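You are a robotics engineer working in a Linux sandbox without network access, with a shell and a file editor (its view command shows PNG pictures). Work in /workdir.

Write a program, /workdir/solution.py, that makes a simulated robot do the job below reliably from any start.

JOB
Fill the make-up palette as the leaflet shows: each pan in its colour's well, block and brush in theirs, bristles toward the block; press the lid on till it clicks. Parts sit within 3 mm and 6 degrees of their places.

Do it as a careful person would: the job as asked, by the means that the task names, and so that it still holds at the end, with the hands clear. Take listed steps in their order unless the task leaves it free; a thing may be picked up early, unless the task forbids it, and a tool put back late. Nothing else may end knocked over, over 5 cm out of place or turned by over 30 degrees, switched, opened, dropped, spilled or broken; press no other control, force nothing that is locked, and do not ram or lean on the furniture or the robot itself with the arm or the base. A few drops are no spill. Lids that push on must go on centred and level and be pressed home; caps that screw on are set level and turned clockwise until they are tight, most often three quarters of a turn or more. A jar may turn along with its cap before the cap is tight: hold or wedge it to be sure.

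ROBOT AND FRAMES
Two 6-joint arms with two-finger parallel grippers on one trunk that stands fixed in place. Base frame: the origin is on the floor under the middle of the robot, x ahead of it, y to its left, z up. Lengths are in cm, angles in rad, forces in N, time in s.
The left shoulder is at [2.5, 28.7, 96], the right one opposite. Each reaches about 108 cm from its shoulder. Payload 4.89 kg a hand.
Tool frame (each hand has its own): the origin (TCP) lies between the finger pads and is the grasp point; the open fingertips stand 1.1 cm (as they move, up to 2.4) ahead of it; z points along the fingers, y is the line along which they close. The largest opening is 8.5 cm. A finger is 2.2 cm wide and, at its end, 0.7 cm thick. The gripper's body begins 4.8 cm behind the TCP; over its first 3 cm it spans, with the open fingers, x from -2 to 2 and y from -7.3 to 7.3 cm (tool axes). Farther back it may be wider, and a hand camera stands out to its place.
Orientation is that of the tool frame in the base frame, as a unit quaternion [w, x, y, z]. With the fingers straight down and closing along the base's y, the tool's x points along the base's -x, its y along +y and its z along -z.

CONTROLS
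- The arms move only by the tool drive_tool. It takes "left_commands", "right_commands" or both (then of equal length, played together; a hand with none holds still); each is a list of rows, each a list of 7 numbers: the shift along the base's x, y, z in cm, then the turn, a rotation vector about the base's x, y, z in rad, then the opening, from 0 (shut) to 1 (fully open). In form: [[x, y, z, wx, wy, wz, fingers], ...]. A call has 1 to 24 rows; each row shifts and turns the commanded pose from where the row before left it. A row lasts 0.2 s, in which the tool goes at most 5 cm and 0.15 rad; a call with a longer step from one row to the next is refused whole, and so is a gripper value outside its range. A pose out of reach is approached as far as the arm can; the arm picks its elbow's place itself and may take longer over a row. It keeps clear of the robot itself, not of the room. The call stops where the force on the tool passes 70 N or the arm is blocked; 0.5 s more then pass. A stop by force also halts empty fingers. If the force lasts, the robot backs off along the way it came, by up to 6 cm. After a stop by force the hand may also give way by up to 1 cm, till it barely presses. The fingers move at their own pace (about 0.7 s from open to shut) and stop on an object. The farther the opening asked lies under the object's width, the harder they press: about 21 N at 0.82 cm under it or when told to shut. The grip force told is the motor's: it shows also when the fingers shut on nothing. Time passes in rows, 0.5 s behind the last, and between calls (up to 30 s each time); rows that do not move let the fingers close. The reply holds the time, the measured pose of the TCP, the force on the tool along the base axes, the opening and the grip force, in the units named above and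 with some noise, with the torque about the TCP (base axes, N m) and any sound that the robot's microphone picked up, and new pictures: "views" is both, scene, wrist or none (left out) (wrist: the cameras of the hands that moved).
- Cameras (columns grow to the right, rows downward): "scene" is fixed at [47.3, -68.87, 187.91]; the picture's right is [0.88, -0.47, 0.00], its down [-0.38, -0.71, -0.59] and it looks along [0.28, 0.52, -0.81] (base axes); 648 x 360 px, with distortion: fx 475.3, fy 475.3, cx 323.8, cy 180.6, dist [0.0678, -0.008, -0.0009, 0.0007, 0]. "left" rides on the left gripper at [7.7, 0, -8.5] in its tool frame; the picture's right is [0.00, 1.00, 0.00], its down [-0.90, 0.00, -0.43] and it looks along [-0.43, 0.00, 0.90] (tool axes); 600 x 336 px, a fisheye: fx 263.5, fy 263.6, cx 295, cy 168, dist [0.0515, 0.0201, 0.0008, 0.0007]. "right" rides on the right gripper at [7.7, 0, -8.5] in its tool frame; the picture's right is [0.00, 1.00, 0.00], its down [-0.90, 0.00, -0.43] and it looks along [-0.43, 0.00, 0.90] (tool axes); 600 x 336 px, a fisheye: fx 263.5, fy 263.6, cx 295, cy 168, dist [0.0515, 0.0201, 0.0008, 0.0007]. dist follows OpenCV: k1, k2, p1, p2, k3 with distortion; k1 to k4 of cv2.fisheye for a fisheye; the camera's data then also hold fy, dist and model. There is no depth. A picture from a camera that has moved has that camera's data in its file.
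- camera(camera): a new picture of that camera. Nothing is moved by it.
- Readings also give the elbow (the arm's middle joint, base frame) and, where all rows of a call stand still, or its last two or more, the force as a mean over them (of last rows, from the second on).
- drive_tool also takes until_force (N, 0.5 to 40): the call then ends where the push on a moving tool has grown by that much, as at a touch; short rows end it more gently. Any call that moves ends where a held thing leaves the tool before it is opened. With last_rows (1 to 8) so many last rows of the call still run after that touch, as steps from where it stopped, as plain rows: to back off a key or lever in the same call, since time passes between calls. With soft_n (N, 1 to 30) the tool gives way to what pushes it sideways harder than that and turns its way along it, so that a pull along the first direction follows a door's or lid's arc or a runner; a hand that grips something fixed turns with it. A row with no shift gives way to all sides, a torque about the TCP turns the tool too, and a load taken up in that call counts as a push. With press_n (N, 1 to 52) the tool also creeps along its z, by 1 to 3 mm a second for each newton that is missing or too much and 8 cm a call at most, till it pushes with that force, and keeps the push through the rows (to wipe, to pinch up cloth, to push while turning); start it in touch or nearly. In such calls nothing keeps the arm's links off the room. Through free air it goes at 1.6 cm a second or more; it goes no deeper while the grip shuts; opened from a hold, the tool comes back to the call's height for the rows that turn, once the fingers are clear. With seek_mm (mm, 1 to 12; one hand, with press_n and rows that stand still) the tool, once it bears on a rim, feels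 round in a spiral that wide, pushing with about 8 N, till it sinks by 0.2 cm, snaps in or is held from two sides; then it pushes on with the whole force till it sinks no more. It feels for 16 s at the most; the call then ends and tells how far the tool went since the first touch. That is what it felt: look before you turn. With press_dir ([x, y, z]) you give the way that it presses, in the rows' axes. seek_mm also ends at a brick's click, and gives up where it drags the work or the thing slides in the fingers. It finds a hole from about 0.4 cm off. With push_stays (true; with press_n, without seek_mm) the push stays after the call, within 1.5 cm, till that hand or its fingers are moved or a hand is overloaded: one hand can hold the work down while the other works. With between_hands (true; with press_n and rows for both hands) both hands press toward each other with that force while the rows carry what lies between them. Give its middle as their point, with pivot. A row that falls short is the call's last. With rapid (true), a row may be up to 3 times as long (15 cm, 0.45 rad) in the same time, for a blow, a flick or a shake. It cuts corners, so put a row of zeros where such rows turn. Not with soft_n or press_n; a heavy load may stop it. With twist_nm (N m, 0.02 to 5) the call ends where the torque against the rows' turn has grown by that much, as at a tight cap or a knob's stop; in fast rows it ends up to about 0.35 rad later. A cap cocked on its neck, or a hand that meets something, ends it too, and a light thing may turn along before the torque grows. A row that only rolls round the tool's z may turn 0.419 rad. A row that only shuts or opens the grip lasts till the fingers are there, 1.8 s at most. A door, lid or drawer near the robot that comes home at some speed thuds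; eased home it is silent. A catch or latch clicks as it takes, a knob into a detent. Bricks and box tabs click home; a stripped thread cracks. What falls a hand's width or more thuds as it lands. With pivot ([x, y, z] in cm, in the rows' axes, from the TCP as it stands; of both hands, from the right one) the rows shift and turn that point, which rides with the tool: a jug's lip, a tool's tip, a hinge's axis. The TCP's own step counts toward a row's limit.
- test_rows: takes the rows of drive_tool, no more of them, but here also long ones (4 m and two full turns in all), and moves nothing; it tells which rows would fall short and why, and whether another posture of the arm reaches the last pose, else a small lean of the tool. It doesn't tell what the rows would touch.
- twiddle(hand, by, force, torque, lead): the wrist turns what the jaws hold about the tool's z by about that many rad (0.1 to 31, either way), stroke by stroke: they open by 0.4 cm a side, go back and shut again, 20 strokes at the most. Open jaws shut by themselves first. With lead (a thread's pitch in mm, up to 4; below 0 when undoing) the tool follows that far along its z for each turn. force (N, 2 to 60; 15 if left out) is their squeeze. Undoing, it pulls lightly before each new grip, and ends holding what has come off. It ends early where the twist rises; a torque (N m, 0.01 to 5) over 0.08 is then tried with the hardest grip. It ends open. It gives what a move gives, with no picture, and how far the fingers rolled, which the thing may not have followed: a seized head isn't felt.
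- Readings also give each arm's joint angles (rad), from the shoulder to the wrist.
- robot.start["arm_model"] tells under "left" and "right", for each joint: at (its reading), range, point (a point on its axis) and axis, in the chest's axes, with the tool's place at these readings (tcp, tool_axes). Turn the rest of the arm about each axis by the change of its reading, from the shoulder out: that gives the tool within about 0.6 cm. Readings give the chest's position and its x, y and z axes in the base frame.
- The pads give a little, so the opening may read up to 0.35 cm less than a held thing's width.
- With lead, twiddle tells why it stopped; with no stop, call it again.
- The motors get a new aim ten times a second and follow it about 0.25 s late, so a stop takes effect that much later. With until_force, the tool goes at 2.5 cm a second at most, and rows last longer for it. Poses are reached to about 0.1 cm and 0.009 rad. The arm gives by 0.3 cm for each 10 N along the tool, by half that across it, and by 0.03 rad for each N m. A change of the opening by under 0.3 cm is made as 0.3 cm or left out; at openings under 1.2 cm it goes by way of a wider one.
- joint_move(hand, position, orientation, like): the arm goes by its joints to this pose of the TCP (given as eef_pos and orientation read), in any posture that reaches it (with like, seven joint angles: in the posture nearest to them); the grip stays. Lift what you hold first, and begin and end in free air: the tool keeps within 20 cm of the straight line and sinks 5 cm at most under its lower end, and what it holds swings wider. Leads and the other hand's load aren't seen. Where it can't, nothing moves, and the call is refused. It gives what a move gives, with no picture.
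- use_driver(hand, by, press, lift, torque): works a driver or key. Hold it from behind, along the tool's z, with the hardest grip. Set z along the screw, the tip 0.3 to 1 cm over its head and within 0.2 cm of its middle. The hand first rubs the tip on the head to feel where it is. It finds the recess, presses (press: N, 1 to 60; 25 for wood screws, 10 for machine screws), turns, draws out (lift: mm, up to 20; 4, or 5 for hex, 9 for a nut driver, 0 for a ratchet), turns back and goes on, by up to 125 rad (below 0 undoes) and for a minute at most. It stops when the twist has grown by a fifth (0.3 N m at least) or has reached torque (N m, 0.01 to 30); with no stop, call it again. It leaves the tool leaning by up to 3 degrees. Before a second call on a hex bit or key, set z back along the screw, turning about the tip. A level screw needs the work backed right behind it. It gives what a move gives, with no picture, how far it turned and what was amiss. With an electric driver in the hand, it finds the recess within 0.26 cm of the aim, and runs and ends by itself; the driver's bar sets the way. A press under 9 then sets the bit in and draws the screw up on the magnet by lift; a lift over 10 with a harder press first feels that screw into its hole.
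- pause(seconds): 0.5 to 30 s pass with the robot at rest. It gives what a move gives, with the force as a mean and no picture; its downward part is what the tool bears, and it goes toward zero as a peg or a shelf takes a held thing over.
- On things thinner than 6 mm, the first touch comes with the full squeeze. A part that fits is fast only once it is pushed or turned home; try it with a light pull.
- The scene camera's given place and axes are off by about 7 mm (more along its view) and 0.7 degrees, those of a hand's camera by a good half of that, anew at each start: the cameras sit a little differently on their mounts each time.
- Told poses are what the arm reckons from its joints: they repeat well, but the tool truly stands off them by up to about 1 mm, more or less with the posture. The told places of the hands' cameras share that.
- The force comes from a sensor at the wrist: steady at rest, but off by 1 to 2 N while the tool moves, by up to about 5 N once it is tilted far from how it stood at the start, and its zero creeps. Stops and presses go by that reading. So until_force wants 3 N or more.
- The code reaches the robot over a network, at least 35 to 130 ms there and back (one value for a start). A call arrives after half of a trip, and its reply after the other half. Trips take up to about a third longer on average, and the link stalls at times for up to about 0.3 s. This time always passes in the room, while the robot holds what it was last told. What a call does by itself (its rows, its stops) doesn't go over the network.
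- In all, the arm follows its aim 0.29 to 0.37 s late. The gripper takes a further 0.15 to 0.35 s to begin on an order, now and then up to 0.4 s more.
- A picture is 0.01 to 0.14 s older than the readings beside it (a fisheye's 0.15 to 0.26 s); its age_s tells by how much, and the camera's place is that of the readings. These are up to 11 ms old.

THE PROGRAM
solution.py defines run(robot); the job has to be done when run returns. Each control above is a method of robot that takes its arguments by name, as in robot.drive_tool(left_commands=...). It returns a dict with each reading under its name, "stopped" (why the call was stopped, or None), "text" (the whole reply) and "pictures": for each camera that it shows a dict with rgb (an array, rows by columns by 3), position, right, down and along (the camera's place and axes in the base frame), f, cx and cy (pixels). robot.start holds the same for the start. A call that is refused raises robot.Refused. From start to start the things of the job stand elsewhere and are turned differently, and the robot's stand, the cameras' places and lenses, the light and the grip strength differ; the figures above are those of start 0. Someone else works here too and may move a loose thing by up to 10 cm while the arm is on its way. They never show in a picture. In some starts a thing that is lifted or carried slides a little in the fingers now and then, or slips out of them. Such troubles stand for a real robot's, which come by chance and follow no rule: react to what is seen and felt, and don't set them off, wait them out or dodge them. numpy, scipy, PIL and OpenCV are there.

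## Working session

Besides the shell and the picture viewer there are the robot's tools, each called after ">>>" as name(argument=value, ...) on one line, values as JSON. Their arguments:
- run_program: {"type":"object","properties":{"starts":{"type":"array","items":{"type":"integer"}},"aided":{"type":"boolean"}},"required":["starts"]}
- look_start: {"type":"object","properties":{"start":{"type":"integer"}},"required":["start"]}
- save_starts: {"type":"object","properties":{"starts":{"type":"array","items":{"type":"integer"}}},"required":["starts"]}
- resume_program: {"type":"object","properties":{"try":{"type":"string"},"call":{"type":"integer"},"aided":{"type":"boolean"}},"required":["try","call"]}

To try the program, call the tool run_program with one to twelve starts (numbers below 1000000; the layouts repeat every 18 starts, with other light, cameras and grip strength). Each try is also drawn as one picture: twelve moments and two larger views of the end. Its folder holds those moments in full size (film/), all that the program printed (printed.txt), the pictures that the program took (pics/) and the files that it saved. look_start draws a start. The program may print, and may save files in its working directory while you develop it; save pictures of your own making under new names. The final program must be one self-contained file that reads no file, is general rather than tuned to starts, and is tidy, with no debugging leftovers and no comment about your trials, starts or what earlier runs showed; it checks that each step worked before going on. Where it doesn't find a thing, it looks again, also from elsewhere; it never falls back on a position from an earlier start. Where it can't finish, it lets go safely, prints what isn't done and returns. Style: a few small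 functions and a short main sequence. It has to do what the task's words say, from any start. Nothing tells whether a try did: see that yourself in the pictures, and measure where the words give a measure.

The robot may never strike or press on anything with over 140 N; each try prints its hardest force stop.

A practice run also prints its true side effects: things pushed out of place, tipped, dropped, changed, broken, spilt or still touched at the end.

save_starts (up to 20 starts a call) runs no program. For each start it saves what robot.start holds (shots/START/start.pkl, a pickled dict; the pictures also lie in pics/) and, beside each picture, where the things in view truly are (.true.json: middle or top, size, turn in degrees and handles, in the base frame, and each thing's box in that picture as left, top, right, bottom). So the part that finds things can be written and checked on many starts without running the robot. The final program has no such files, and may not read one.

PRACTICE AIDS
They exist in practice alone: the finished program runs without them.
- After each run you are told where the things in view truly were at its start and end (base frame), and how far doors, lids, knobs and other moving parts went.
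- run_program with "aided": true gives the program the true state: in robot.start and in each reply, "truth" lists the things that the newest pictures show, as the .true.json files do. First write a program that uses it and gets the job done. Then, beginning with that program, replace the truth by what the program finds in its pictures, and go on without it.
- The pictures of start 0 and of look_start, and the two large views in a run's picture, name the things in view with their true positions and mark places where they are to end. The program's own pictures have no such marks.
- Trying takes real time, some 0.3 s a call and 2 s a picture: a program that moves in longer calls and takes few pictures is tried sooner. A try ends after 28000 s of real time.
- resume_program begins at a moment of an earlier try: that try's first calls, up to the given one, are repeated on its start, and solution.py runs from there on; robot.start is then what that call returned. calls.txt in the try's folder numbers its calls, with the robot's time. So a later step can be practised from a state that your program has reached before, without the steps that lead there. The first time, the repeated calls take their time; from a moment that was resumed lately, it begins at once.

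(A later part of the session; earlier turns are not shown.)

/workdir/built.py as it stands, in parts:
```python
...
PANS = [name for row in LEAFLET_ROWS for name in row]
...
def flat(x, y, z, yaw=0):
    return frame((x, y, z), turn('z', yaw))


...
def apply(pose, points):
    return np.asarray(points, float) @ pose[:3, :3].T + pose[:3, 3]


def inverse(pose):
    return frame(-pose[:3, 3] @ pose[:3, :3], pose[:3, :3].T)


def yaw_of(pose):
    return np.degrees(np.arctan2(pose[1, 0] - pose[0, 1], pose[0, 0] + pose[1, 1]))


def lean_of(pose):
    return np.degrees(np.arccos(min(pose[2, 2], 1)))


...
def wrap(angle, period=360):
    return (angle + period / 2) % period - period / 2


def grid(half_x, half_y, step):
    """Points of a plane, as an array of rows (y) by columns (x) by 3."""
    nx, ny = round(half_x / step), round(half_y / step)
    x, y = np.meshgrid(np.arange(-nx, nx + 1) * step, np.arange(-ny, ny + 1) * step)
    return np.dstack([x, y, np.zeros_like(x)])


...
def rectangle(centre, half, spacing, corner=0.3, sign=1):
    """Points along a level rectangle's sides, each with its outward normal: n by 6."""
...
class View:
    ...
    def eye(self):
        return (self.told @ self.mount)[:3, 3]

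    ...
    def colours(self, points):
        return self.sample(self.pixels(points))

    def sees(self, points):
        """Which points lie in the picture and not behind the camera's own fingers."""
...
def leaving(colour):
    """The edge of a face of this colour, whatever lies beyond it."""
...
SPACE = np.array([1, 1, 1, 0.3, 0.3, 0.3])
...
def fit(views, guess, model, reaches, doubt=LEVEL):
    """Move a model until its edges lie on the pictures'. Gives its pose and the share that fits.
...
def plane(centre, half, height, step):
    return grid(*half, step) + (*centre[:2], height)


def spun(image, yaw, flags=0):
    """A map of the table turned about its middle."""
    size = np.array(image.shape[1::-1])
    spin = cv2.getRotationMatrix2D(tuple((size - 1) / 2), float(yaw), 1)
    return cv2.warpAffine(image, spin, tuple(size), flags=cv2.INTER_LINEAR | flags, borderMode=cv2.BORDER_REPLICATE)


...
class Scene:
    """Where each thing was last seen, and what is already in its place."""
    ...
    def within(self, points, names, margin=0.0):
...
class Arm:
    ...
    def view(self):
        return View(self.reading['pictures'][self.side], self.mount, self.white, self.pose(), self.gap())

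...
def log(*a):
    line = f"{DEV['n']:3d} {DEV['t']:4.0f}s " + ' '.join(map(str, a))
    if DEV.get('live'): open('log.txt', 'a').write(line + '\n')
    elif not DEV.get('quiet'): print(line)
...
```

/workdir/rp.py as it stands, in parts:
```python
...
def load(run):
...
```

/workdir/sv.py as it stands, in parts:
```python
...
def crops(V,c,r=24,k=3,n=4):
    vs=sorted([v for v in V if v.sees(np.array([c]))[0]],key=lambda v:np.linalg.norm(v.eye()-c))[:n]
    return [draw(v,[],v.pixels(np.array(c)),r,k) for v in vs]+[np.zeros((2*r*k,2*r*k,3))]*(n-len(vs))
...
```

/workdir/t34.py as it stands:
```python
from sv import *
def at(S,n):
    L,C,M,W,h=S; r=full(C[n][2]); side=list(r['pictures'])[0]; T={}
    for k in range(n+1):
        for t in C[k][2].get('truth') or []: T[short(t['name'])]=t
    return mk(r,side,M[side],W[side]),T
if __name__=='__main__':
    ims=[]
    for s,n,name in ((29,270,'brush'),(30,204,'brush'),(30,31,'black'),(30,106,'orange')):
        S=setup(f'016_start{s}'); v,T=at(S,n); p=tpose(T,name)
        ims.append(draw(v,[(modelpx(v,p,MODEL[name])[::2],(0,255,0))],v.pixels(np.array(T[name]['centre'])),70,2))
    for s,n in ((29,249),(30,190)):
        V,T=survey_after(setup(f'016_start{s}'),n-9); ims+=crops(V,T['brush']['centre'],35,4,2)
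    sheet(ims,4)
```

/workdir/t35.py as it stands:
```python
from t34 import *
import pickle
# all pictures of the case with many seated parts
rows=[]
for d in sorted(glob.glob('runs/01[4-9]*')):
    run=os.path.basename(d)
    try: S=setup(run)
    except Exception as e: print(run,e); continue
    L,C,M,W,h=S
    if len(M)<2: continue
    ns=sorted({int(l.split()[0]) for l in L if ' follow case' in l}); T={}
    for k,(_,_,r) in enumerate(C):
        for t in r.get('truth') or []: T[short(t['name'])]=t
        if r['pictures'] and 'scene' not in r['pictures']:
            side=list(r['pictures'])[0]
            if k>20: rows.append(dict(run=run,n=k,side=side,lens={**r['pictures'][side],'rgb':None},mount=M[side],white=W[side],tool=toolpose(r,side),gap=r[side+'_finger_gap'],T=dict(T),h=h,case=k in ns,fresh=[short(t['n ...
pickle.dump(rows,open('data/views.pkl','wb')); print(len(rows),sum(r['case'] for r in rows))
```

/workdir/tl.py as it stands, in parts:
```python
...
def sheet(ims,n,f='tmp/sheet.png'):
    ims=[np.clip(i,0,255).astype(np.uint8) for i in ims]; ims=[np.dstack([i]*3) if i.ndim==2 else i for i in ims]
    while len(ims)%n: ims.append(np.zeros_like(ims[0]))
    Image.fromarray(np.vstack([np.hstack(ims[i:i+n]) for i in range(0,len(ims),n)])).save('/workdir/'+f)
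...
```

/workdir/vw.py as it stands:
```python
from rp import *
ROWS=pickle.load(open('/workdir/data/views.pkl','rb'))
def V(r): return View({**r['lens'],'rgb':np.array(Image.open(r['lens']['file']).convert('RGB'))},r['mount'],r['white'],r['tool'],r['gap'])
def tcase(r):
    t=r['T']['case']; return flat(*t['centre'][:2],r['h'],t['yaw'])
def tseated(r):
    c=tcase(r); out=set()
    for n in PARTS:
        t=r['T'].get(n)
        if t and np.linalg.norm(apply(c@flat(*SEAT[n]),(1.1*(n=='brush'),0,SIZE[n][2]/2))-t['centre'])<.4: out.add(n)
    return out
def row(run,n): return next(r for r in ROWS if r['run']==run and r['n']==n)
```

```bash
cd /workdir; sed -i "s/runs\/01\[4-9\]\*/runs\/0[12]*/; s/^    run=os.path.basename(d)$/    run=os.path.basename(d)\n    if run<'016': continue/" t35.py; python3 t35.py; python3 lg.py '020_start84' 'white' | cut -c1-400; grep -n "white" runs/020_start84/log.txt | cut -c1-190 | head -24;  awk '$1>=58 && $1<=80' runs/020_start84/log.txt | cut -c1-160
```

```text
5290 2188
== runs/020_start84/log.txt
69 202s white L0/13>-2c0.5
70 206s white L-1/12>-2c4.2 down0.15 g2.83 h0.76/0.26 i-0.17
180 457s block L5/5>-3c1.1 g3.43 i0.34 i0.08 sits* white 0.87 0.57 12.1 !not in place: white [survey] sits* white 0.88 0.56 12.0 -white !white is not to be seen [survey] sits* white 0.84 0.55 12.2 -white !white is not to be seen [survey] sits* white 0.86 0.54 12.0 sits* pink 1.00 0.18 4.1 -white !white is not to be seen [survey] sits* white 0.90 0.53 11.7 -white !white is not to be seen [survey] s
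15: 28   73s  sits white 0.58 0.80 13.1 [0, 0, 0] [-0.01 -0.76  0.24] [-12.9  -2.4  -0.5] E[16.1  38.68  0.32] -15
29: 28   73s  part white 0.81 [ 75.11 -15.7   74.37] yaw 13.3 lean 0 E[-0.19  0.1   0.02] 0
80: 69  202s MOVE white L0/13>-2c0.5
81: 70  206s  part white 0.75 [ 75.55 -15.87  73.62] yaw 12.1 lean 3 E[ 0.26 -0.04 -0.73] -1
83: 70  206s MOVE white L-1/12>-2c4.2
84: 71  210s  part white 0.76 [ 75.56 -15.86  73.61] yaw 12.7 lean 2 E[ 0.26 -0.04 -0.74] -0
92: 79  227s  sits white 0.75 0.20 2.4 [1] [ 0.02 -0.2   0.  ] [0.  0.  2.4] E[ 0.45 -0.14 -0.38] -1 tilt14
215:195  497s  sits white 0.87 0.57 12.1 [0, 1, 1] [-0.04 -0.5   0.27] [-11.9   1.9   0.4] E[ 0.22 -0.08 -0.38] 0 tilt13
226:195  497s TROUBLE not in place: white
239:204  526s  sits white 0.88 0.56 12.0 [0, 1, 1] [-0.05 -0.49  0.26] [-11.9   1.7   0.8] E[ 0.2  -0.07 -0.38] 0 tilt13
250:204  526s  part white 0.12 -
251:204  526s  fallen white 0.45 0.58 [86.51  3.86 74.28] yaw 10.0 lean 18 E[ -5.05 -19.53  -0.8 ] 13 tilt13
252:204  526s TROUBLE the white is not to be seen
265:214  577s  sits white 0.84 0.55 12.2 [0, 1, 1] [ 0.01 -0.48  0.27] [-12.1   1.4   0.2] E[ 0.19 -0.03 -0.38] -0 tilt13
276:214  577s  part white 0.11 -
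277:214  577s  fallen white 0.49 0.58 [86.53  3.85 74.26] yaw 8.9 lean 16 E[ -5.02 -19.53  -0.81] 12 tilt13
278:214  577s  fallen white 0.46 0.59 [86.55  3.83 74.25] yaw 7.5 lean 15 E[ -5.01 -19.53  -0.82] 11 tilt13
279:214  577s TROUBLE the white is not to be seen
290:224  626s  sits white 0.86 0.54 12.0 [0, 1, 1] [-0.01 -0.46  0.27] [-11.8   1.6   0.6] E[ 0.19 -0.04 -0.38] -0 tilt13
301:224  626s  part white 0.11 -
302:224  626s  fallen white 0.52 0.60 [86.55  3.84 74.3 ] yaw 8.9 lean 16 E[ -5.02 -19.53  -0.78] 12 tilt13
303:224  626s  fallen white 0.49 0.60 [86.52  3.83 74.31] yaw 7.7 lean 15 E[ -5.03 -19.53  -0.76] 11 tilt13
304:224  626s  fallen white 0.41 0.62 [86.31  3.86 74.4 ] yaw 0.1 lean 14 E[ -5.12 -19.48  -0.67] 3 tilt13
305:224  626s TROUBLE the white is not to be seen
 58  178s  in [-0.01 -0.02  0.04] [-0.1 -0.5  0.1] True [-0.5, 0.7, 0.9]
 60  181s  follow case 1.00 [-0.06 -0.09  0.  ] [ 0.   0.  -0.3] E[-0.12 -0.1  -0.03] -0
 60  181s  sits brown 1.00 0.09 0.6 [1] [0.03 0.08 0.  ] [ 0.   0.  -0.6] E[-0.1  -0.07 -0.08] -0
 60  181s MOVE beige L0/80>-2c0.7
 61  186s  part beige 0.58 [80.97 37.71 74.37] yaw -11.5 lean 0 E[-0.03 -0.09  0.02] -1
 61  186s  part teal 0.79 [81.02 33.06 74.37] yaw 1.6 lean 0 E[-0.08 -0.14  0.02] 1
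 61  186s  aim [-0.06 -0.07  0.  ] [ 0.   0.  -1.7] room 1.77
 63  189s  down [0.03 0.03 0.06] [0.  0.3 0.1] False [-0.4, 0.1, 0.3]
 64  190s  gap 2.81 28.4 [-0.3, 0.3, 0.8]
 65  194s  follow case 1.00 [ 0.02 -0.01  0.  ] [0. 0. 0.] E[-0.13 -0.12 -0.03] -0
 65  194s  held 0.84 [ 0.07 -0.01  0.  ] [ 0. -0. -0.] E[-0.09 -0.07 -0.03] 0 tilt1 gap 2.81
 67  198s  in [0.03 0.08 0.04] [ 0.  -0.3 -0.2] True [-0.2, 0.4, 1.4]
 69  202s  follow case 1.00 [0.04 0.02 0.  ] [ 0.   0.  -0.1] E[-0.11 -0.16 -0.03] -0
 69  202s  sits beige 0.95 0.06 0.8 [1] [ 0.04 -0.05  0.  ] [0.  0.  0.8] E[-0.02 -0.14 -0.08] -0
 69  202s MOVE white L0/13>-2c0.5
 70  206s  part white 0.75 [ 75.55 -15.87  73.62] yaw 12.1 lean 3 E[ 0.26 -0.04 -0.73] -1
 70  206s  aim [ 0.39 -0.26 -0.75] [-2.5  0.9 -1.2] room -0.54
 70  206s MOVE white L-1/12>-2c4.2
 71  210s  part white 0.76 [ 75.56 -15.86  73.61] yaw 12.7 lean 2 E[ 0.26 -0.04 -0.74] -0
 71  210s  aim [ 0.01  0.01 -0.01] [0.8 0.1 0.6] room 0.62
 73  214s  down [-0.01  0.04  0.15] [ 0.4  0.1 -0.2] False [0.0, -0.2, 0.4]
 74  215s  gap 2.83 27.9 [-0.3, -0.2, 1.0]
 75  219s  follow case 1.00 [ 0.01 -0.    0.  ] [0. 0. 0.] E[-0.12 -0.18 -0.03] -0
 75  219s  held 0.76 [ 0.26 -0.07  0.01] [ 0.  -0.1 -0. ] E[ 0.55 -0.1  -0.82] 1 tilt3 gap 2.83
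 77  224s  in [ 0.04 -0.01 -0.17] [-0.3  0.1  0. ] True [0.0, -0.1, 1.8]
 79  227s  follow case 1.00 [-0.01  0.    0.  ] [ 0.  0. -0.] E[-0.11 -0.17 -0.03] -0
 79  227s  sits white 0.75 0.20 2.4 [1] [ 0.02 -0.2   0.  ] [0.  0.  2.4] E[ 0.45 -0.14 -0.38] -1 tilt14
 79  227s MOVE pink L0/-11>-2c0.1
 80  231s  part pink 0.68 [80.94 -9.29 74.37] yaw -8.9 lean 0 E[-0.16 -0.09  0.02] 1
 80  231s  part purple 0.69 [75.19 -9.33 74.37] yaw -0.9 lean 0 E[-0.11 -0.13  0.02] 0
 80  231s  aim [ 0.14 -0.1   0.  ] [0.  0.  1.8] room 1.45
```

```bash
cd /workdir; python3 lg.py '020_start87' 'beige' | cut -c1-300; grep "beige" runs/020_start87/log.txt | cut -c1-170 | head -40
```

```text
== runs/020_start87/log.txt
49 156s beige L0/55>4c0.5 g2.8 !left hand was stopped: stopped in row 7 (left hand): held thing left t [survey]
65 197s beige L-0/5>4c0.3 -beige beige:0.45/0.13,-0.22 -beige beige:0.18/0.03,-0.08 !beige is not where it was [survey] !no way to take beige [survey]
99 347s beige L0/-11>4c0.4 -beige beige:0.43/-0.,-0.18 -beige beige:0.64/0.25,-0.14 !beige is not where it was [survey]
262 801s block L30/-2>3c7.2 -beige g3.49 i0.43 i0.27
274 835s beige L40/-1>-28c6.1 relay -beige beige:0.43/-0.15,0.01 -beige beige:0.32/0.3,-0.02 !beige is not where it was [survey]
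285 872s beige L0/3>2c0.3 -beige beige:0.43/-0.,-0.17 -beige beige:0.39/0.03,-0.13 !beige is not where it was [survey]
309 947s beige L0/3>2c0.3 -beige beige:0.52/0.05,-0.35 -beige beige:0.39/0.49,-0.27 !beige is not where it was [survey]
321 1005s beige L-0/3>2c0.3 -beige beige:0.59/0.16,-0.43 -beige beige:0.64/0.46,-0.26 !beige is not where it was
 28   78s  sits beige 0.50 0.82 17.7 [0, 0, 0] [ 0.08 -0.47 -0.67] [-16.4  -6.7  -5.6] E[ 14.6  -22.2    0.41] 40
 28   78s  part beige 0.57 [77.39 47.96 74.46] yaw -35.2 lean 0 E[-0.01 -0.14  0.11] 1
 49  156s MOVE beige L0/55>4c0.5
 50  160s  part beige 0.67 [77.44 47.9  74.46] yaw -38.2 lean 0 E[ 0.04 -0.2   0.11] -2
 65  197s  sits beige 0.42 0.79 19.3 [0, 0, 0] [ 0.07 -0.49 -0.61] [-17.9  -7.3  -6.6] E[  6.88 -10.12   0.01] -21 tilt90
 65  197s  part beige 0.26 [70.53 31.73 76.46] yaw 4.7 lean 0 E[-14.57  -4.27   1.71] -20 tilt90
 65  197s MOVE beige L-0/5>4c0.3
 67  234s  part beige 0.20 -
 67  234s  follow beige 0.45 [ 0.13 -0.22  0.  ] [ 0.   0.  -3.6] E[-14.43  -4.48   1.71] -24 tilt90
 68  236s  part beige 0.07 -
 68  236s  follow beige 0.18 [ 0.03 -0.08  0.  ] [ 0.   0.  13.6] E[-14.54  -4.34   1.71] -7 tilt90
 68  236s TROUBLE the beige is not where it was
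 89  286s  sits beige 0.45 0.79 19.4 [0, 0, 0] [ 0.04 -0.57 -0.54] [-18.2  -6.8  -6.4] E[  6.87 -10.11   0.01] -22 tilt90
 89  286s  part beige 0.22 [103.54  47.17  74.06] yaw 0.3 lean 0 E[18.44 11.17 -0.69] -25 tilt90
 89  286s  fallen beige 0.39 0.51 [82.23 33.86 76.38] yaw 3.3 lean 12 E[-2.84 -2.28  1.61] -22 tilt90
 89  286s  fallen beige 0.31 0.52 [95.68 12.13 75.19] yaw -10.0 lean 9 E[ 10.63 -23.78   0.43] -35 tilt90
 89  286s TROUBLE no way to take the beige
 99  347s  sits beige 0.46 0.79 17.8 [0, 0, 0] [ 0.04 -0.57 -0.55] [-16.6  -6.6  -5.9] E[  6.88 -10.14   0.01] -21 tilt90
 99  347s  part beige 0.25 [73.08 31.68 76.46] yaw -11.1 lean 0 E[-12.02  -4.32   1.71] -36 tilt90
 99  347s  fallen beige 0.37 0.51 [82.25 33.8  76.43] yaw 3.4 lean 10 E[-2.82 -2.32  1.67] -22 tilt90
 99  347s MOVE beige L0/-11>4c0.4
101  383s  part beige 0.06 -
101  383s  follow beige 0.43 [-0.   -0.18  0.  ] [ 0.   0.  10.7] E[-12.06  -4.49   1.71] -25 tilt90
102  386s  part beige 0.18 -
102  386s  follow beige 0.64 [ 0.25 -0.14  0.  ] [ 0.   0.  12.1] E[-11.8   -4.51   1.71] -24 tilt90
102  386s TROUBLE the beige is not where it was
123  435s  sits beige 0.44 0.80 20.6 [0, 0, 0] [ 0.07 -0.52 -0.6 ] [-19.1  -7.8  -6.7] E[  6.89 -10.11   0.01] -21 tilt90
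123  435s  part beige 0.28 [103.57  47.09  74.06] yaw -1.2 lean 0 E[18.47 11.09 -0.69] -26 tilt90
264  811s  part beige 0.01 -
274  835s MOVE beige L40/-1>-28c6.1 relay
275  840s  part beige 0.05 -
275  840s  follow beige 0.43 [-0.15  0.01  0.  ] [ 0.   0.  -2.4] E[18.32 11.1  -0.69] -29 tilt90
276  845s  part beige 0.02 -
276  845s  follow beige 0.32 [ 0.3  -0.02  0.  ] [ 0.  0. -0.] E[18.77 11.06 -0.69] -26 tilt90
276  845s TROUBLE the beige is not where it was
285  872s  sits beige 0.49 0.81 19.4 [0, 0, 0] [ 0.08 -0.47 -0.65] [-18.   -7.3  -5.8] E[ 7.31 -9.76  0.01] -23 tilt90
285  872s  part beige 0.28 [71.18 31.86 76.46] yaw 3.4 lean 0 E[-13.92  -4.14   1.71] -22 tilt90
285  872s MOVE beige L0/3>2c0.3
287  894s  part beige 0.18 -
287  894s  follow beige 0.43 [-0.   -0.17  0.  ] [ 0.   0.  -1.5] E[-13.91  -4.3    1.71] -23 tilt90
```

```bash
cd /workdir; cat sv.py; cat > t57.py <<'E'
from vw import *
seen={}
for r in ROWS:
    for n in r['fresh']:
        t=r['T'][n]
        if n in PANS+['block'] and t['tilt']>20 and r['gap']>8:
            seen.setdefault((r['run'],n,tuple(t['centre']),t['tilt']),[]).append(r['n'])
for k,v in seen.items():
    r=row(k[0],v[0]); c=inverse(tcase(r)); print(k,r['T'][k[1]]['yaw'],'incase',apply(c,k[2]).round(1),v[:12],len(v))
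print(r['T'][k[1]])
pickle.dump(seen,open('tmp/tumbled.pkl','wb'))
E
python3 t57.py
```

```text
from rp import *
def short(n): return n.replace(' pan','').replace('palette ','').replace('blending ','').replace('lip ','')
def setup(run):
    """mounts, white and height of a run, from its log"""
    L=open(f'runs/{run}/log.txt').read().splitlines(); C=load(run); M={}; W={}
    for l in L:
        if ' mount ' in l:
            n=int(l.split()[0]); side=l.split()[3]; x=[float(v) for v in re.findall(r'-?\d+\.\d*',l.split(side)[1])]
            M[side]=nudge(np.r_[x[:3],np.radians(x[3:6])]); case=flat(*x[6:10])
            W[side]=plate_colour([mk(full(C[k][2]),side,M[side]) for k in range(n-2,n+1) if C[k][2]['pictures']],case); h=x[8]
    return L,C,M,W,h
def survey_after(S,n):
    """the views and the truth of the first survey after call n"""
    L,C,M,W,h=S; end=next(int(l.split()[0]) for l in L if 'keep leaflet' in l and int(l.split()[0])>n)
    start=max([n]+[int(l.split()[0]) for l in L if 'TROUBLE' in l and int(l.split()[0])<end])
    V=[];T={}
    for k in range(end+1):
        r=C[k][2]
        for t in r.get('truth') or []: T[short(t['name'])]=t
        if k>start and r['pictures'] and abs(r[list(r['pictures'])[0]+'_finger_gap']-8.5)<.2:
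            side=list(r['pictures'])[0]; V.append(mk(full(r),side,M[side],W[side]))
    return V,T
def crops(V,c,r=24,k=3,n=4):
    vs=sorted([v for v in V if v.sees(np.array([c]))[0]],key=lambda v:np.linalg.norm(v.eye()-c))[:n]
    return [draw(v,[],v.pixels(np.array(c)),r,k) for v in vs]+[np.zeros((2*r*k,2*r*k,3))]*(n-len(vs))
if __name__=='__main__':
    ims=[]
    for s,n,name in ((19,170,'teal'),(31,160,'green'),(33,76,'red'),(22,174,'teal'),(34,171,'green'),(29,166,'green'),(19,335,'block'),(22,389,'block'),(27,228,'block'),(31,300,'block'),(19,271,'brush'),(29,305,'brush'),(35,153,'brush'),(26,202,'brush')):
        V,T=survey_after(setup(f'016_start{s}'),n); ims+=crops(V,T[name]['centre'],*((24,3) if name!='brush' else (36,2)))
    sheet(ims,8)
('016_start19', 'teal', (81.8, 22.4, 75.0), 180) 81.0 incase [-21.4  -5.6   1. ] [171, 172, 173, 174, 175, 176, 178, 179, 181, 182, 183, 184] 136
('016_start19', 'block', (93.5, 13.6, 76.0), 151) 121.0 incase [-12.5   6.1   2. ] [336, 337, 338, 339, 340, 341, 343, 344, 347, 348, 349, 350] 32
('016_start22', 'brown', (77.4, -11.6, 75.6), 31) 176.0 incase [ 33.4 -11.9   1.5] [34, 35, 36, 37, 38, 39, 41, 42] 8
('016_start22', 'teal', (82.2, 36.9, 75.4), 90) -89.0 incase [-14.4  -5.    1.3] [175, 176, 177, 178, 179, 180, 182, 183, 185, 186, 187, 188] 128
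('016_start22', 'green', (78.9, 26.5, 75.2), 31) 7.0 incase [-4.1 -8.7  1.1] [258, 259, 260, 261, 262, 263, 264, 265, 266, 267, 269, 270] 16
('016_start22', 'block', (92.8, 35.1, 76.0), 39) 166.0 incase [-12.1   5.5   1.9] [390, 391, 392, 393, 394, 395, 397, 398] 8
('016_start27', 'block', (95.6, 22.2, 75.6), 158) 106.0 incase [-16.4   1.8   1.5] [229, 230, 231, 232, 233, 234, 236, 237, 240, 241, 242, 243] 80
('016_start29', 'green', (85.6, 26.6, 76.6), 29) 0.0 incase [-1.6 -2.7  2.6] [167, 168, 169, 170, 171, 172, 174, 175] 8
('016_start29', 'green', (85.7, 26.5, 76.7), 61) 0.0 incase [-1.5 -2.6  2.7] [197, 198, 199, 200, 201, 202, 203, 204, 205, 206, 208, 209] 153
('016_start29', 'block', (95.8, 23.6, 76.1), 37) 32.0 incase [1.4 7.5 2.1] [341, 342, 343, 344, 345, 346, 348, 349, 352, 353, 354, 355] 48
('016_start31', 'green', (84.9, 15.6, 75.9), 180) -29.0 incase [-8.6 -5.2  1.8] [162, 163, 164, 165, 166, 167, 169, 170, 172, 173, 174, 175] 136
('016_start33', 'red', (88.5, 35.9, 74.6), 180) 21.0 incase [-15.    1.8   0.6] [77, 78, 79, 80, 81, 82, 84, 85, 87, 88, 89, 90] 144
('016_start34', 'green', (87.9, 3.9, 75.4), 90) -92.0 incase [14.3 -3.3  1.2] [172, 173, 174, 175, 176, 177, 179, 180, 182, 183, 184, 185] 72
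('016_start34', 'green', (87.9, 3.8, 75.4), 90) -92.0 incase [14.4 -3.3  1.2] [271, 272, 273, 274, 275, 276, 278, 279] 8
('016_start34', 'green', (87.9, 3.7, 75.4), 90) -92.0 incase [14.5 -3.3  1.2] [308, 309, 310, 311, 312, 313, 314, 315, 316, 317, 319, 320] 48
('016_start35', 'block', (96.7, 23.2, 75.7), 147) -86.0 incase [-12.7   4.4   1.6] [219, 220, 221, 222, 223, 224, 226, 227, 230, 231, 232, 233] 104
('017_start40', 'brown', (77.4, -11.6, 75.6), 31) 176.0 incase [33.7 -8.4  1.5] [22, 23, 24, 25, 26, 28, 29, 30, 31, 32, 34] 11
('019_start76', 'brown', (77.4, -11.6, 75.6), 31) 176.0 incase [ 33.5 -11.4   1.5] [21, 22, 23, 24, 25, 27, 28] 7
('020_start87', 'beige', (85.1, 36.0, 75.4), 90) 115.0 incase [-15.4  -2.    1.3] [57, 58, 59, 60, 61, 62, 64, 65, 68, 69, 70, 71] 98
{'name': 'beige pan', 'centre': [85.1, 36.0, 75.4], 'size': [2.8, 2.8, 1.3], 'yaw': 115.0, 'tilt': 90, 'foot_top_z': [74.0, 76.8]}
```

```bash
cd /workdir; cat > t58.py <<'E'
from vw import *
from sv import crops
seen=pickle.load(open('tmp/tumbled.pkl','rb')); ims=[]
for k,ns in seen.items():
    if k[1]=='brown' or k[2][1] in(3.8,3.7): continue
    Vs=[V(row(k[0],n)) for n in ns[:8]]
    c=crops(Vs,k[2],26,3,4); cv2.putText(c[0],f'{k[0][-2:]} {k[1]} {k[3]}',(3,14),0,.5,(255,255,0),1); ims+=c
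sheet(ims,8)
E
python3 t58.py
```

```text
(no output)
```

View /workdir/tmp/sheet.png

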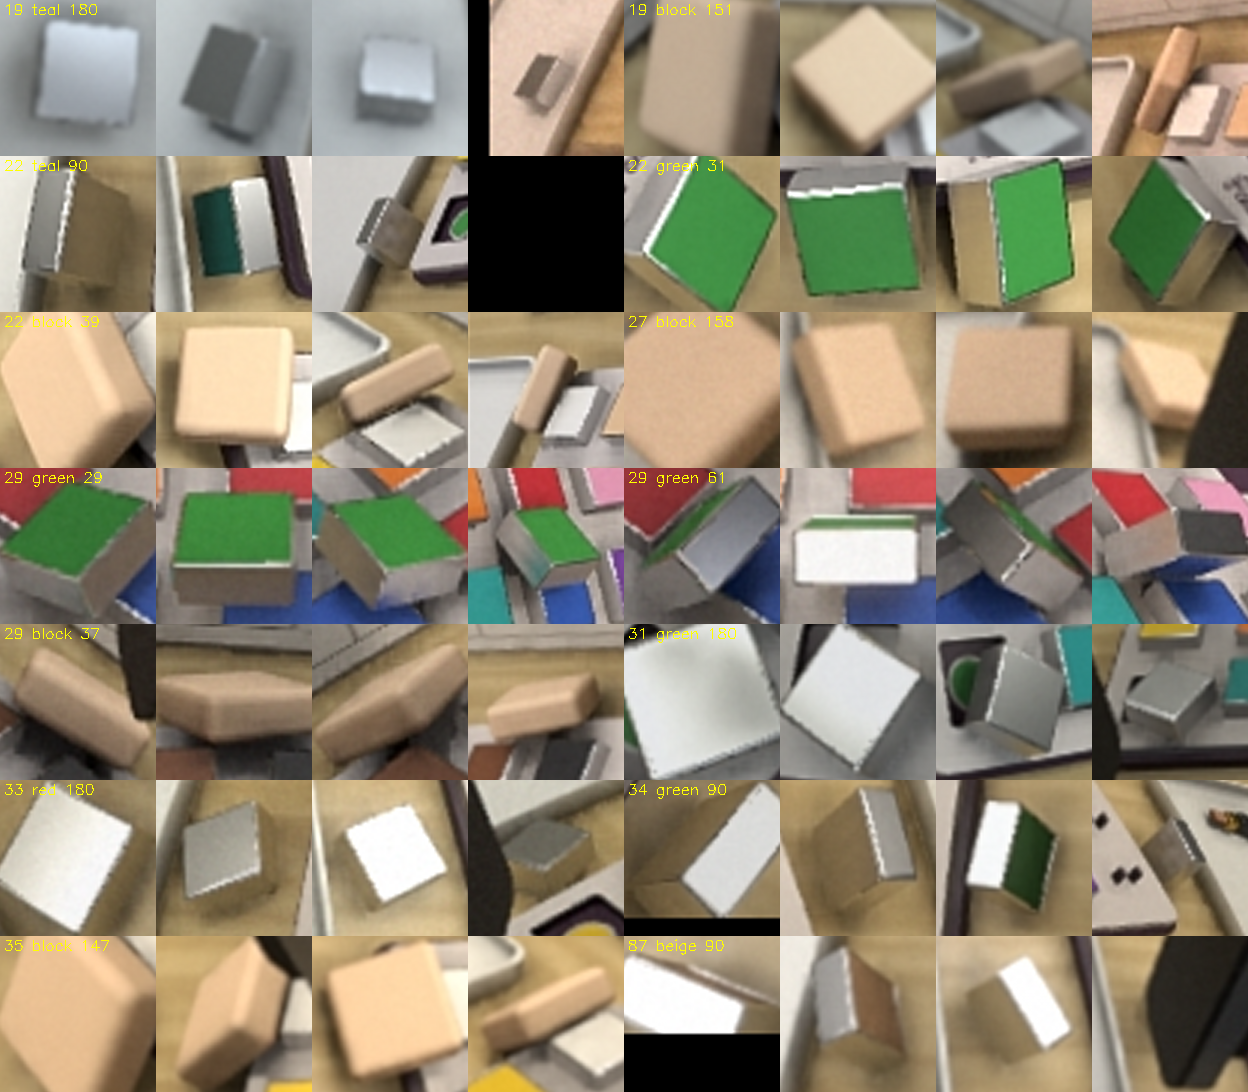

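```bash
cd /workdir; cat > t59.py <<'E'
from vw import *
import time
from multiprocessing import Pool
seen=pickle.load(open('tmp/tumbled.pkl','rb'))
def pick(k,ns,count=4):
    c=np.array(k[2]); vs=[V(row(k[0],n)) for n in ns[:40]]
    vs=[v for v in vs if v.sees(c+grid(1.6,1.6,1.6).reshape(-1,3)).all()]
    vs.sort(key=lambda v:np.linalg.norm(v.eye()-c)); out=[]
    for v in vs:
        if all(np.linalg.norm(v.eye()-o.eye())>5 for o in out): out.append(v)
    return out[:count]
def oblong(shade,size):
    sides=[]
    for axis in (0,1):
        length=round(.75*size[1-axis])
        mean=cv2.blur(shade,(1,length) if axis else (length,1))
        slope=np.linalg.norm(np.roll(mean,1,axis)-np.roll(mean,-1,axis),axis=-1)
        slope=maximum_filter(slope,(1,3) if axis else (3,1))
        sides+=[np.roll(slope,side*round(size[axis]/2),axis) for side in(-1,1)]
    inner=(round(.6*size[1]),round(.6*size[0]))
    edge=4/sum(1/(s+1e-3) for s in sides)
    spread=np.sqrt(np.maximum(cv2.blur(shade**2,inner)-cv2.blur(shade,inner)**2,0).sum(-1))
    return edge/(edge+.1+2*spread)
def faces(views,points,size):
    step=points[0,1,0]-points[0,0,0]; px=[round(.96*size[1]/step),round(.96*size[0]/step)]
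    yaws=np.arange(0,90 if size[0]==size[1] else 180,7.5)
    tot=0;cnt=0
    for v in views:
        sh=np.log(v.colours(points)+.06); ok=cv2.blur(np.float32(v.sees(points)),(max(px),)*2,borderType=cv2.BORDER_CONSTANT)>.97
        tot=tot+np.array([spun(oblong(spun(sh,y),px),y,cv2.WARP_INVERSE_MAP) for y in yaws])*ok; cnt=cnt+ok
    return tot/np.maximum(cnt,3),yaws
def face_model(size):
    def model(view,pose):
        col=np.median(view.colours(apply(pose,grid(size[0]/4,size[1]/4,.1)+(0,0,size[2]))),axis=(0,1))
        return [(rectangle((0,0,size[2]),np.array(size[:2])/2-.05,.2,.2),leaving(col))]
    return model
def one(item):
    k,ns=item; views=pick(k,ns); r=row(k[0],ns[0]); c=np.array(k[2]); h=r['h']; out=[f'{k} dist {[round(np.linalg.norm(v.eye()-c)) for v in views]}']
    s=Scene(); s.height=h; s.poses['case']=tcase(r); s.seated=tseated(r); t=time.time()
    for size in ((2.8,2.8,1.3),(1.3,2.8,2.8)):
        cands=[]
        for rise in (0,.4,.8,1.2,1.6,2.0,2.4):
            pts=plane(c+(2,-2,0),(11,11),h+rise+size[2],.1); sc,yaws=faces(views,pts,size)
            grey=np.median([np.log(cv2.blur(v.colours(pts),(7,7))).std(-1) for v in views],axis=0)
            sc=sc*(grey<.1)*~(s.within(pts,['case'],-.5)&(rise+size[2]<1.8))*~(s.within(pts,s.seated,-.8)&(rise+size[2]<2.5))
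            i=np.unravel_index(sc.argmax(),sc.shape); cands.append((sc[i],flat(*pts[i[1:]]-(0,0,size[2]),yaws[i[0]])))
        for sc,p in sorted(cands,key=lambda x:-x[0])[:3]:
            q,sh=fit(views,p,face_model(size),(.4,.2,.1),SPACE); mid=apply(q,(0,0,size[2]/2))
            br=[float(np.median(v.colours(apply(q,grid(size[0]/4,size[1]/4,.1)+(0,0,size[2]))))) for v in views]
            out.append(f'   {size[2]} score {sc:.2f} share {sh:.2f} err {(mid-c).round(1)} yaw {wrap(yaw_of(q)-r["T"][k[1]]["yaw"],90):.0f} lean {lean_of(q):.0f} br {np.round(br,2)}')
    return '\n'.join(out)+f' t={time.time()-t:.0f}'
if __name__=='__main__':
    items=[(k,ns) for k,ns in seen.items() if k[1] in PANS and k[3]>=90 and k[2][1] not in(3.8,3.7)]
    for o in Pool(2).map(one,items): print(o)
E
export OMP_NUM_THREADS=1; time python3 t59.py
```

```text
('016_start19', 'teal', (81.8, 22.4, 75.0), 180) dist [16, 21, 24, 26]
   1.3 score 0.52 share 0.82 err [ 0.1 -0.2  0. ] yaw 0 lean 4 br [1.2  0.85 1.06 0.83]
   1.3 score 0.41 share 0.75 err [ 10.1 -12.2   0.4] yaw 7 lean 0 br [0.33 1.29 1.3  1.27]
   1.3 score 0.41 share 0.75 err [ 10.1 -12.1   0.4] yaw 7 lean 0 br [0.33 1.29 1.3  1.27]
   2.8 score 0.46 share 0.43 err [ -1.  -11.2   3. ] yaw 8 lean 7 br [1.1  1.09 1.07 0.23]
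   2.8 score 0.45 share 0.32 err [ -0.  -11.6   1.6] yaw -2 lean 7 br [1.15 1.09 1.08 0.24]
   2.8 score 0.42 share 0.23 err [ -0.7 -11.1   2.2] yaw -12 lean 2 br [1.15 1.09 1.06 0.24] t=9
('016_start22', 'teal', (82.2, 36.9, 75.4), 90) dist [16, 24, 26, 26]
   1.3 score 0.40 share 0.30 err [ 2.7 -6.3  0. ] yaw 43 lean 8 br [1.1  0.93 0.23 1.07]
   1.3 score 0.36 share 0.61 err [ 4.5 -3.   2. ] yaw 1 lean 13 br [0.75 0.79 1.19 1.06]
   1.3 score 0.33 share 0.57 err [-1.  -2.4  1.4] yaw -4 lean 8 br [0.58 0.45 0.95 1.03]
   2.8 score 0.76 share 0.89 err [0.2 0.  0.1] yaw 1 lean 2 br [1.11 0.66 0.82 0.89]
   2.8 score 0.54 share 0.29 err [-1.1 -3.7  2.4] yaw 26 lean 7 br [1.12 0.45 0.24 1.06]
   2.8 score 0.52 share 0.37 err [ 0.5 -5.3  0.6] yaw -9 lean 11 br [1.13 0.37 0.23 1.07] t=9
('016_start31', 'green', (84.9, 15.6, 75.9), 180) dist [16, 19, 20, 29]
   1.3 score 0.72 share 0.91 err [ 0. -0.  0.] yaw 0 lean 4 br [1.33 0.81 1.37 0.77]
   1.3 score 0.60 share 0.89 err [ 0.1 -0.  -0. ] yaw 0 lean 3 br [1.33 0.81 1.37 0.77]
   1.3 score 0.57 share 0.90 err [ 0. -0.  0.] yaw 0 lean 3 br [1.33 0.81 1.37 0.77]
   2.8 score 0.53 share 0.65 err [  9.1 -11.9  -0.8] yaw 27 lean 14 br [0.33 0.32 0.35 0.31]
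   2.8 score 0.51 share 0.34 err [ -1.6 -10.7   0.2] yaw 22 lean 7 br [1.04 0.62 0.82 1.06]
   2.8 score 0.50 share 0.47 err [  7.5 -11.6   1.2] yaw 26 lean 9 br [0.45 0.61 0.35 0.41] t=8
('016_start33', 'red', (88.5, 35.9, 74.6), 180) dist [15, 20, 21, 27]
   1.3 score 0.77 share 0.96 err [ 0.   0.1 -0. ] yaw 1 lean 1 br [1.32 1.17 0.9  0.83]
   1.3 score 0.67 share 0.96 err [ 0.   0.1 -0. ] yaw 1 lean 1 br [1.32 1.17 0.9  0.83]
   1.3 score 0.52 share 0.80 err [ 3.1 -5.5  0.7] yaw -17 lean 1 br [1.22 1.08 0.28 0.43]
   2.8 score 0.55 share 0.53 err [-6.5 -7.3  2.9] yaw -18 lean 10 br [0.04 0.99 1.18 0.52]
   2.8 score 0.53 share 0.48 err [-0.1 -5.5  0.8] yaw -16 lean 5 br [1.05 0.91 0.86 0.96]
   2.8 score 0.52 share 0.48 err [-2.6 -8.9  1.7] yaw -13 lean 12 br [1.11 0.57 1.18 1.06] t=8
('016_start34', 'green', (87.9, 3.9, 75.4), 90) dist [19, 25, 26, 28]
   1.3 score 0.50 share 0.31 err [-3.4  6.5  0. ] yaw 12 lean 27 br [1.05 1.04 1.   1.06]
   1.3 score 0.46 share 0.34 err [-0.8  6.2  0.7] yaw -32 lean 3 br [1.05 1.09 1.03 0.81]
   1.3 score 0.44 share 0.33 err [1.6 5.4 1.6] yaw -17 lean 11 br [0.39 1.1  1.04 0.71]
   2.8 score 0.74 share 0.87 err [-0.   0.1  0.1] yaw 0 lean 5 br [0.85 0.82 1.4  0.68]
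   2.8 score 0.51 share 0.27 err [-4.3  2.9  2.7] yaw -33 lean 1 br [1.06 0.81 1.01 0.91]
   2.8 score 0.50 share 0.75 err [-0.3 -0.3  0.8] yaw -1 lean 6 br [0.84 0.46 1.4  1.13] t=8
('020_start87', 'beige', (85.1, 36.0, 75.4), 90) dist [18, 25, 26, 27]
   1.3 score 0.51 share 0.28 err [-0.4 -7.5  0.1] yaw 23 lean 4 br [1.21 0.98 1.17 1.09]
   1.3 score 0.40 share 0.30 err [-0.2 -6.9  1.1] yaw 30 lean 4 br [1.21 0.95 1.17 0.18]
   1.3 score 0.38 share 0.21 err [-0.2 -7.2  0.4] yaw 21 lean 6 br [1.21 0.97 1.17 1.01]
   2.8 score 0.72 share 0.96 err [ 0. -0. -0.] yaw 1 lean 3 br [0.92 0.78 1.31 0.65]
   2.8 score 0.56 share 0.59 err [ 2.4 -9.2  1.6] yaw -21 lean 3 br [0.84 1.03 1.18 0.57]
   2.8 score 0.54 share 0.45 err [-4.3 -4.3  2.8] yaw -21 lean 6 br [1.2  0.69 1.12 1.1 ] t=8
real	0m29.301s
user	0m48.967s
sys	0m0.849s
```

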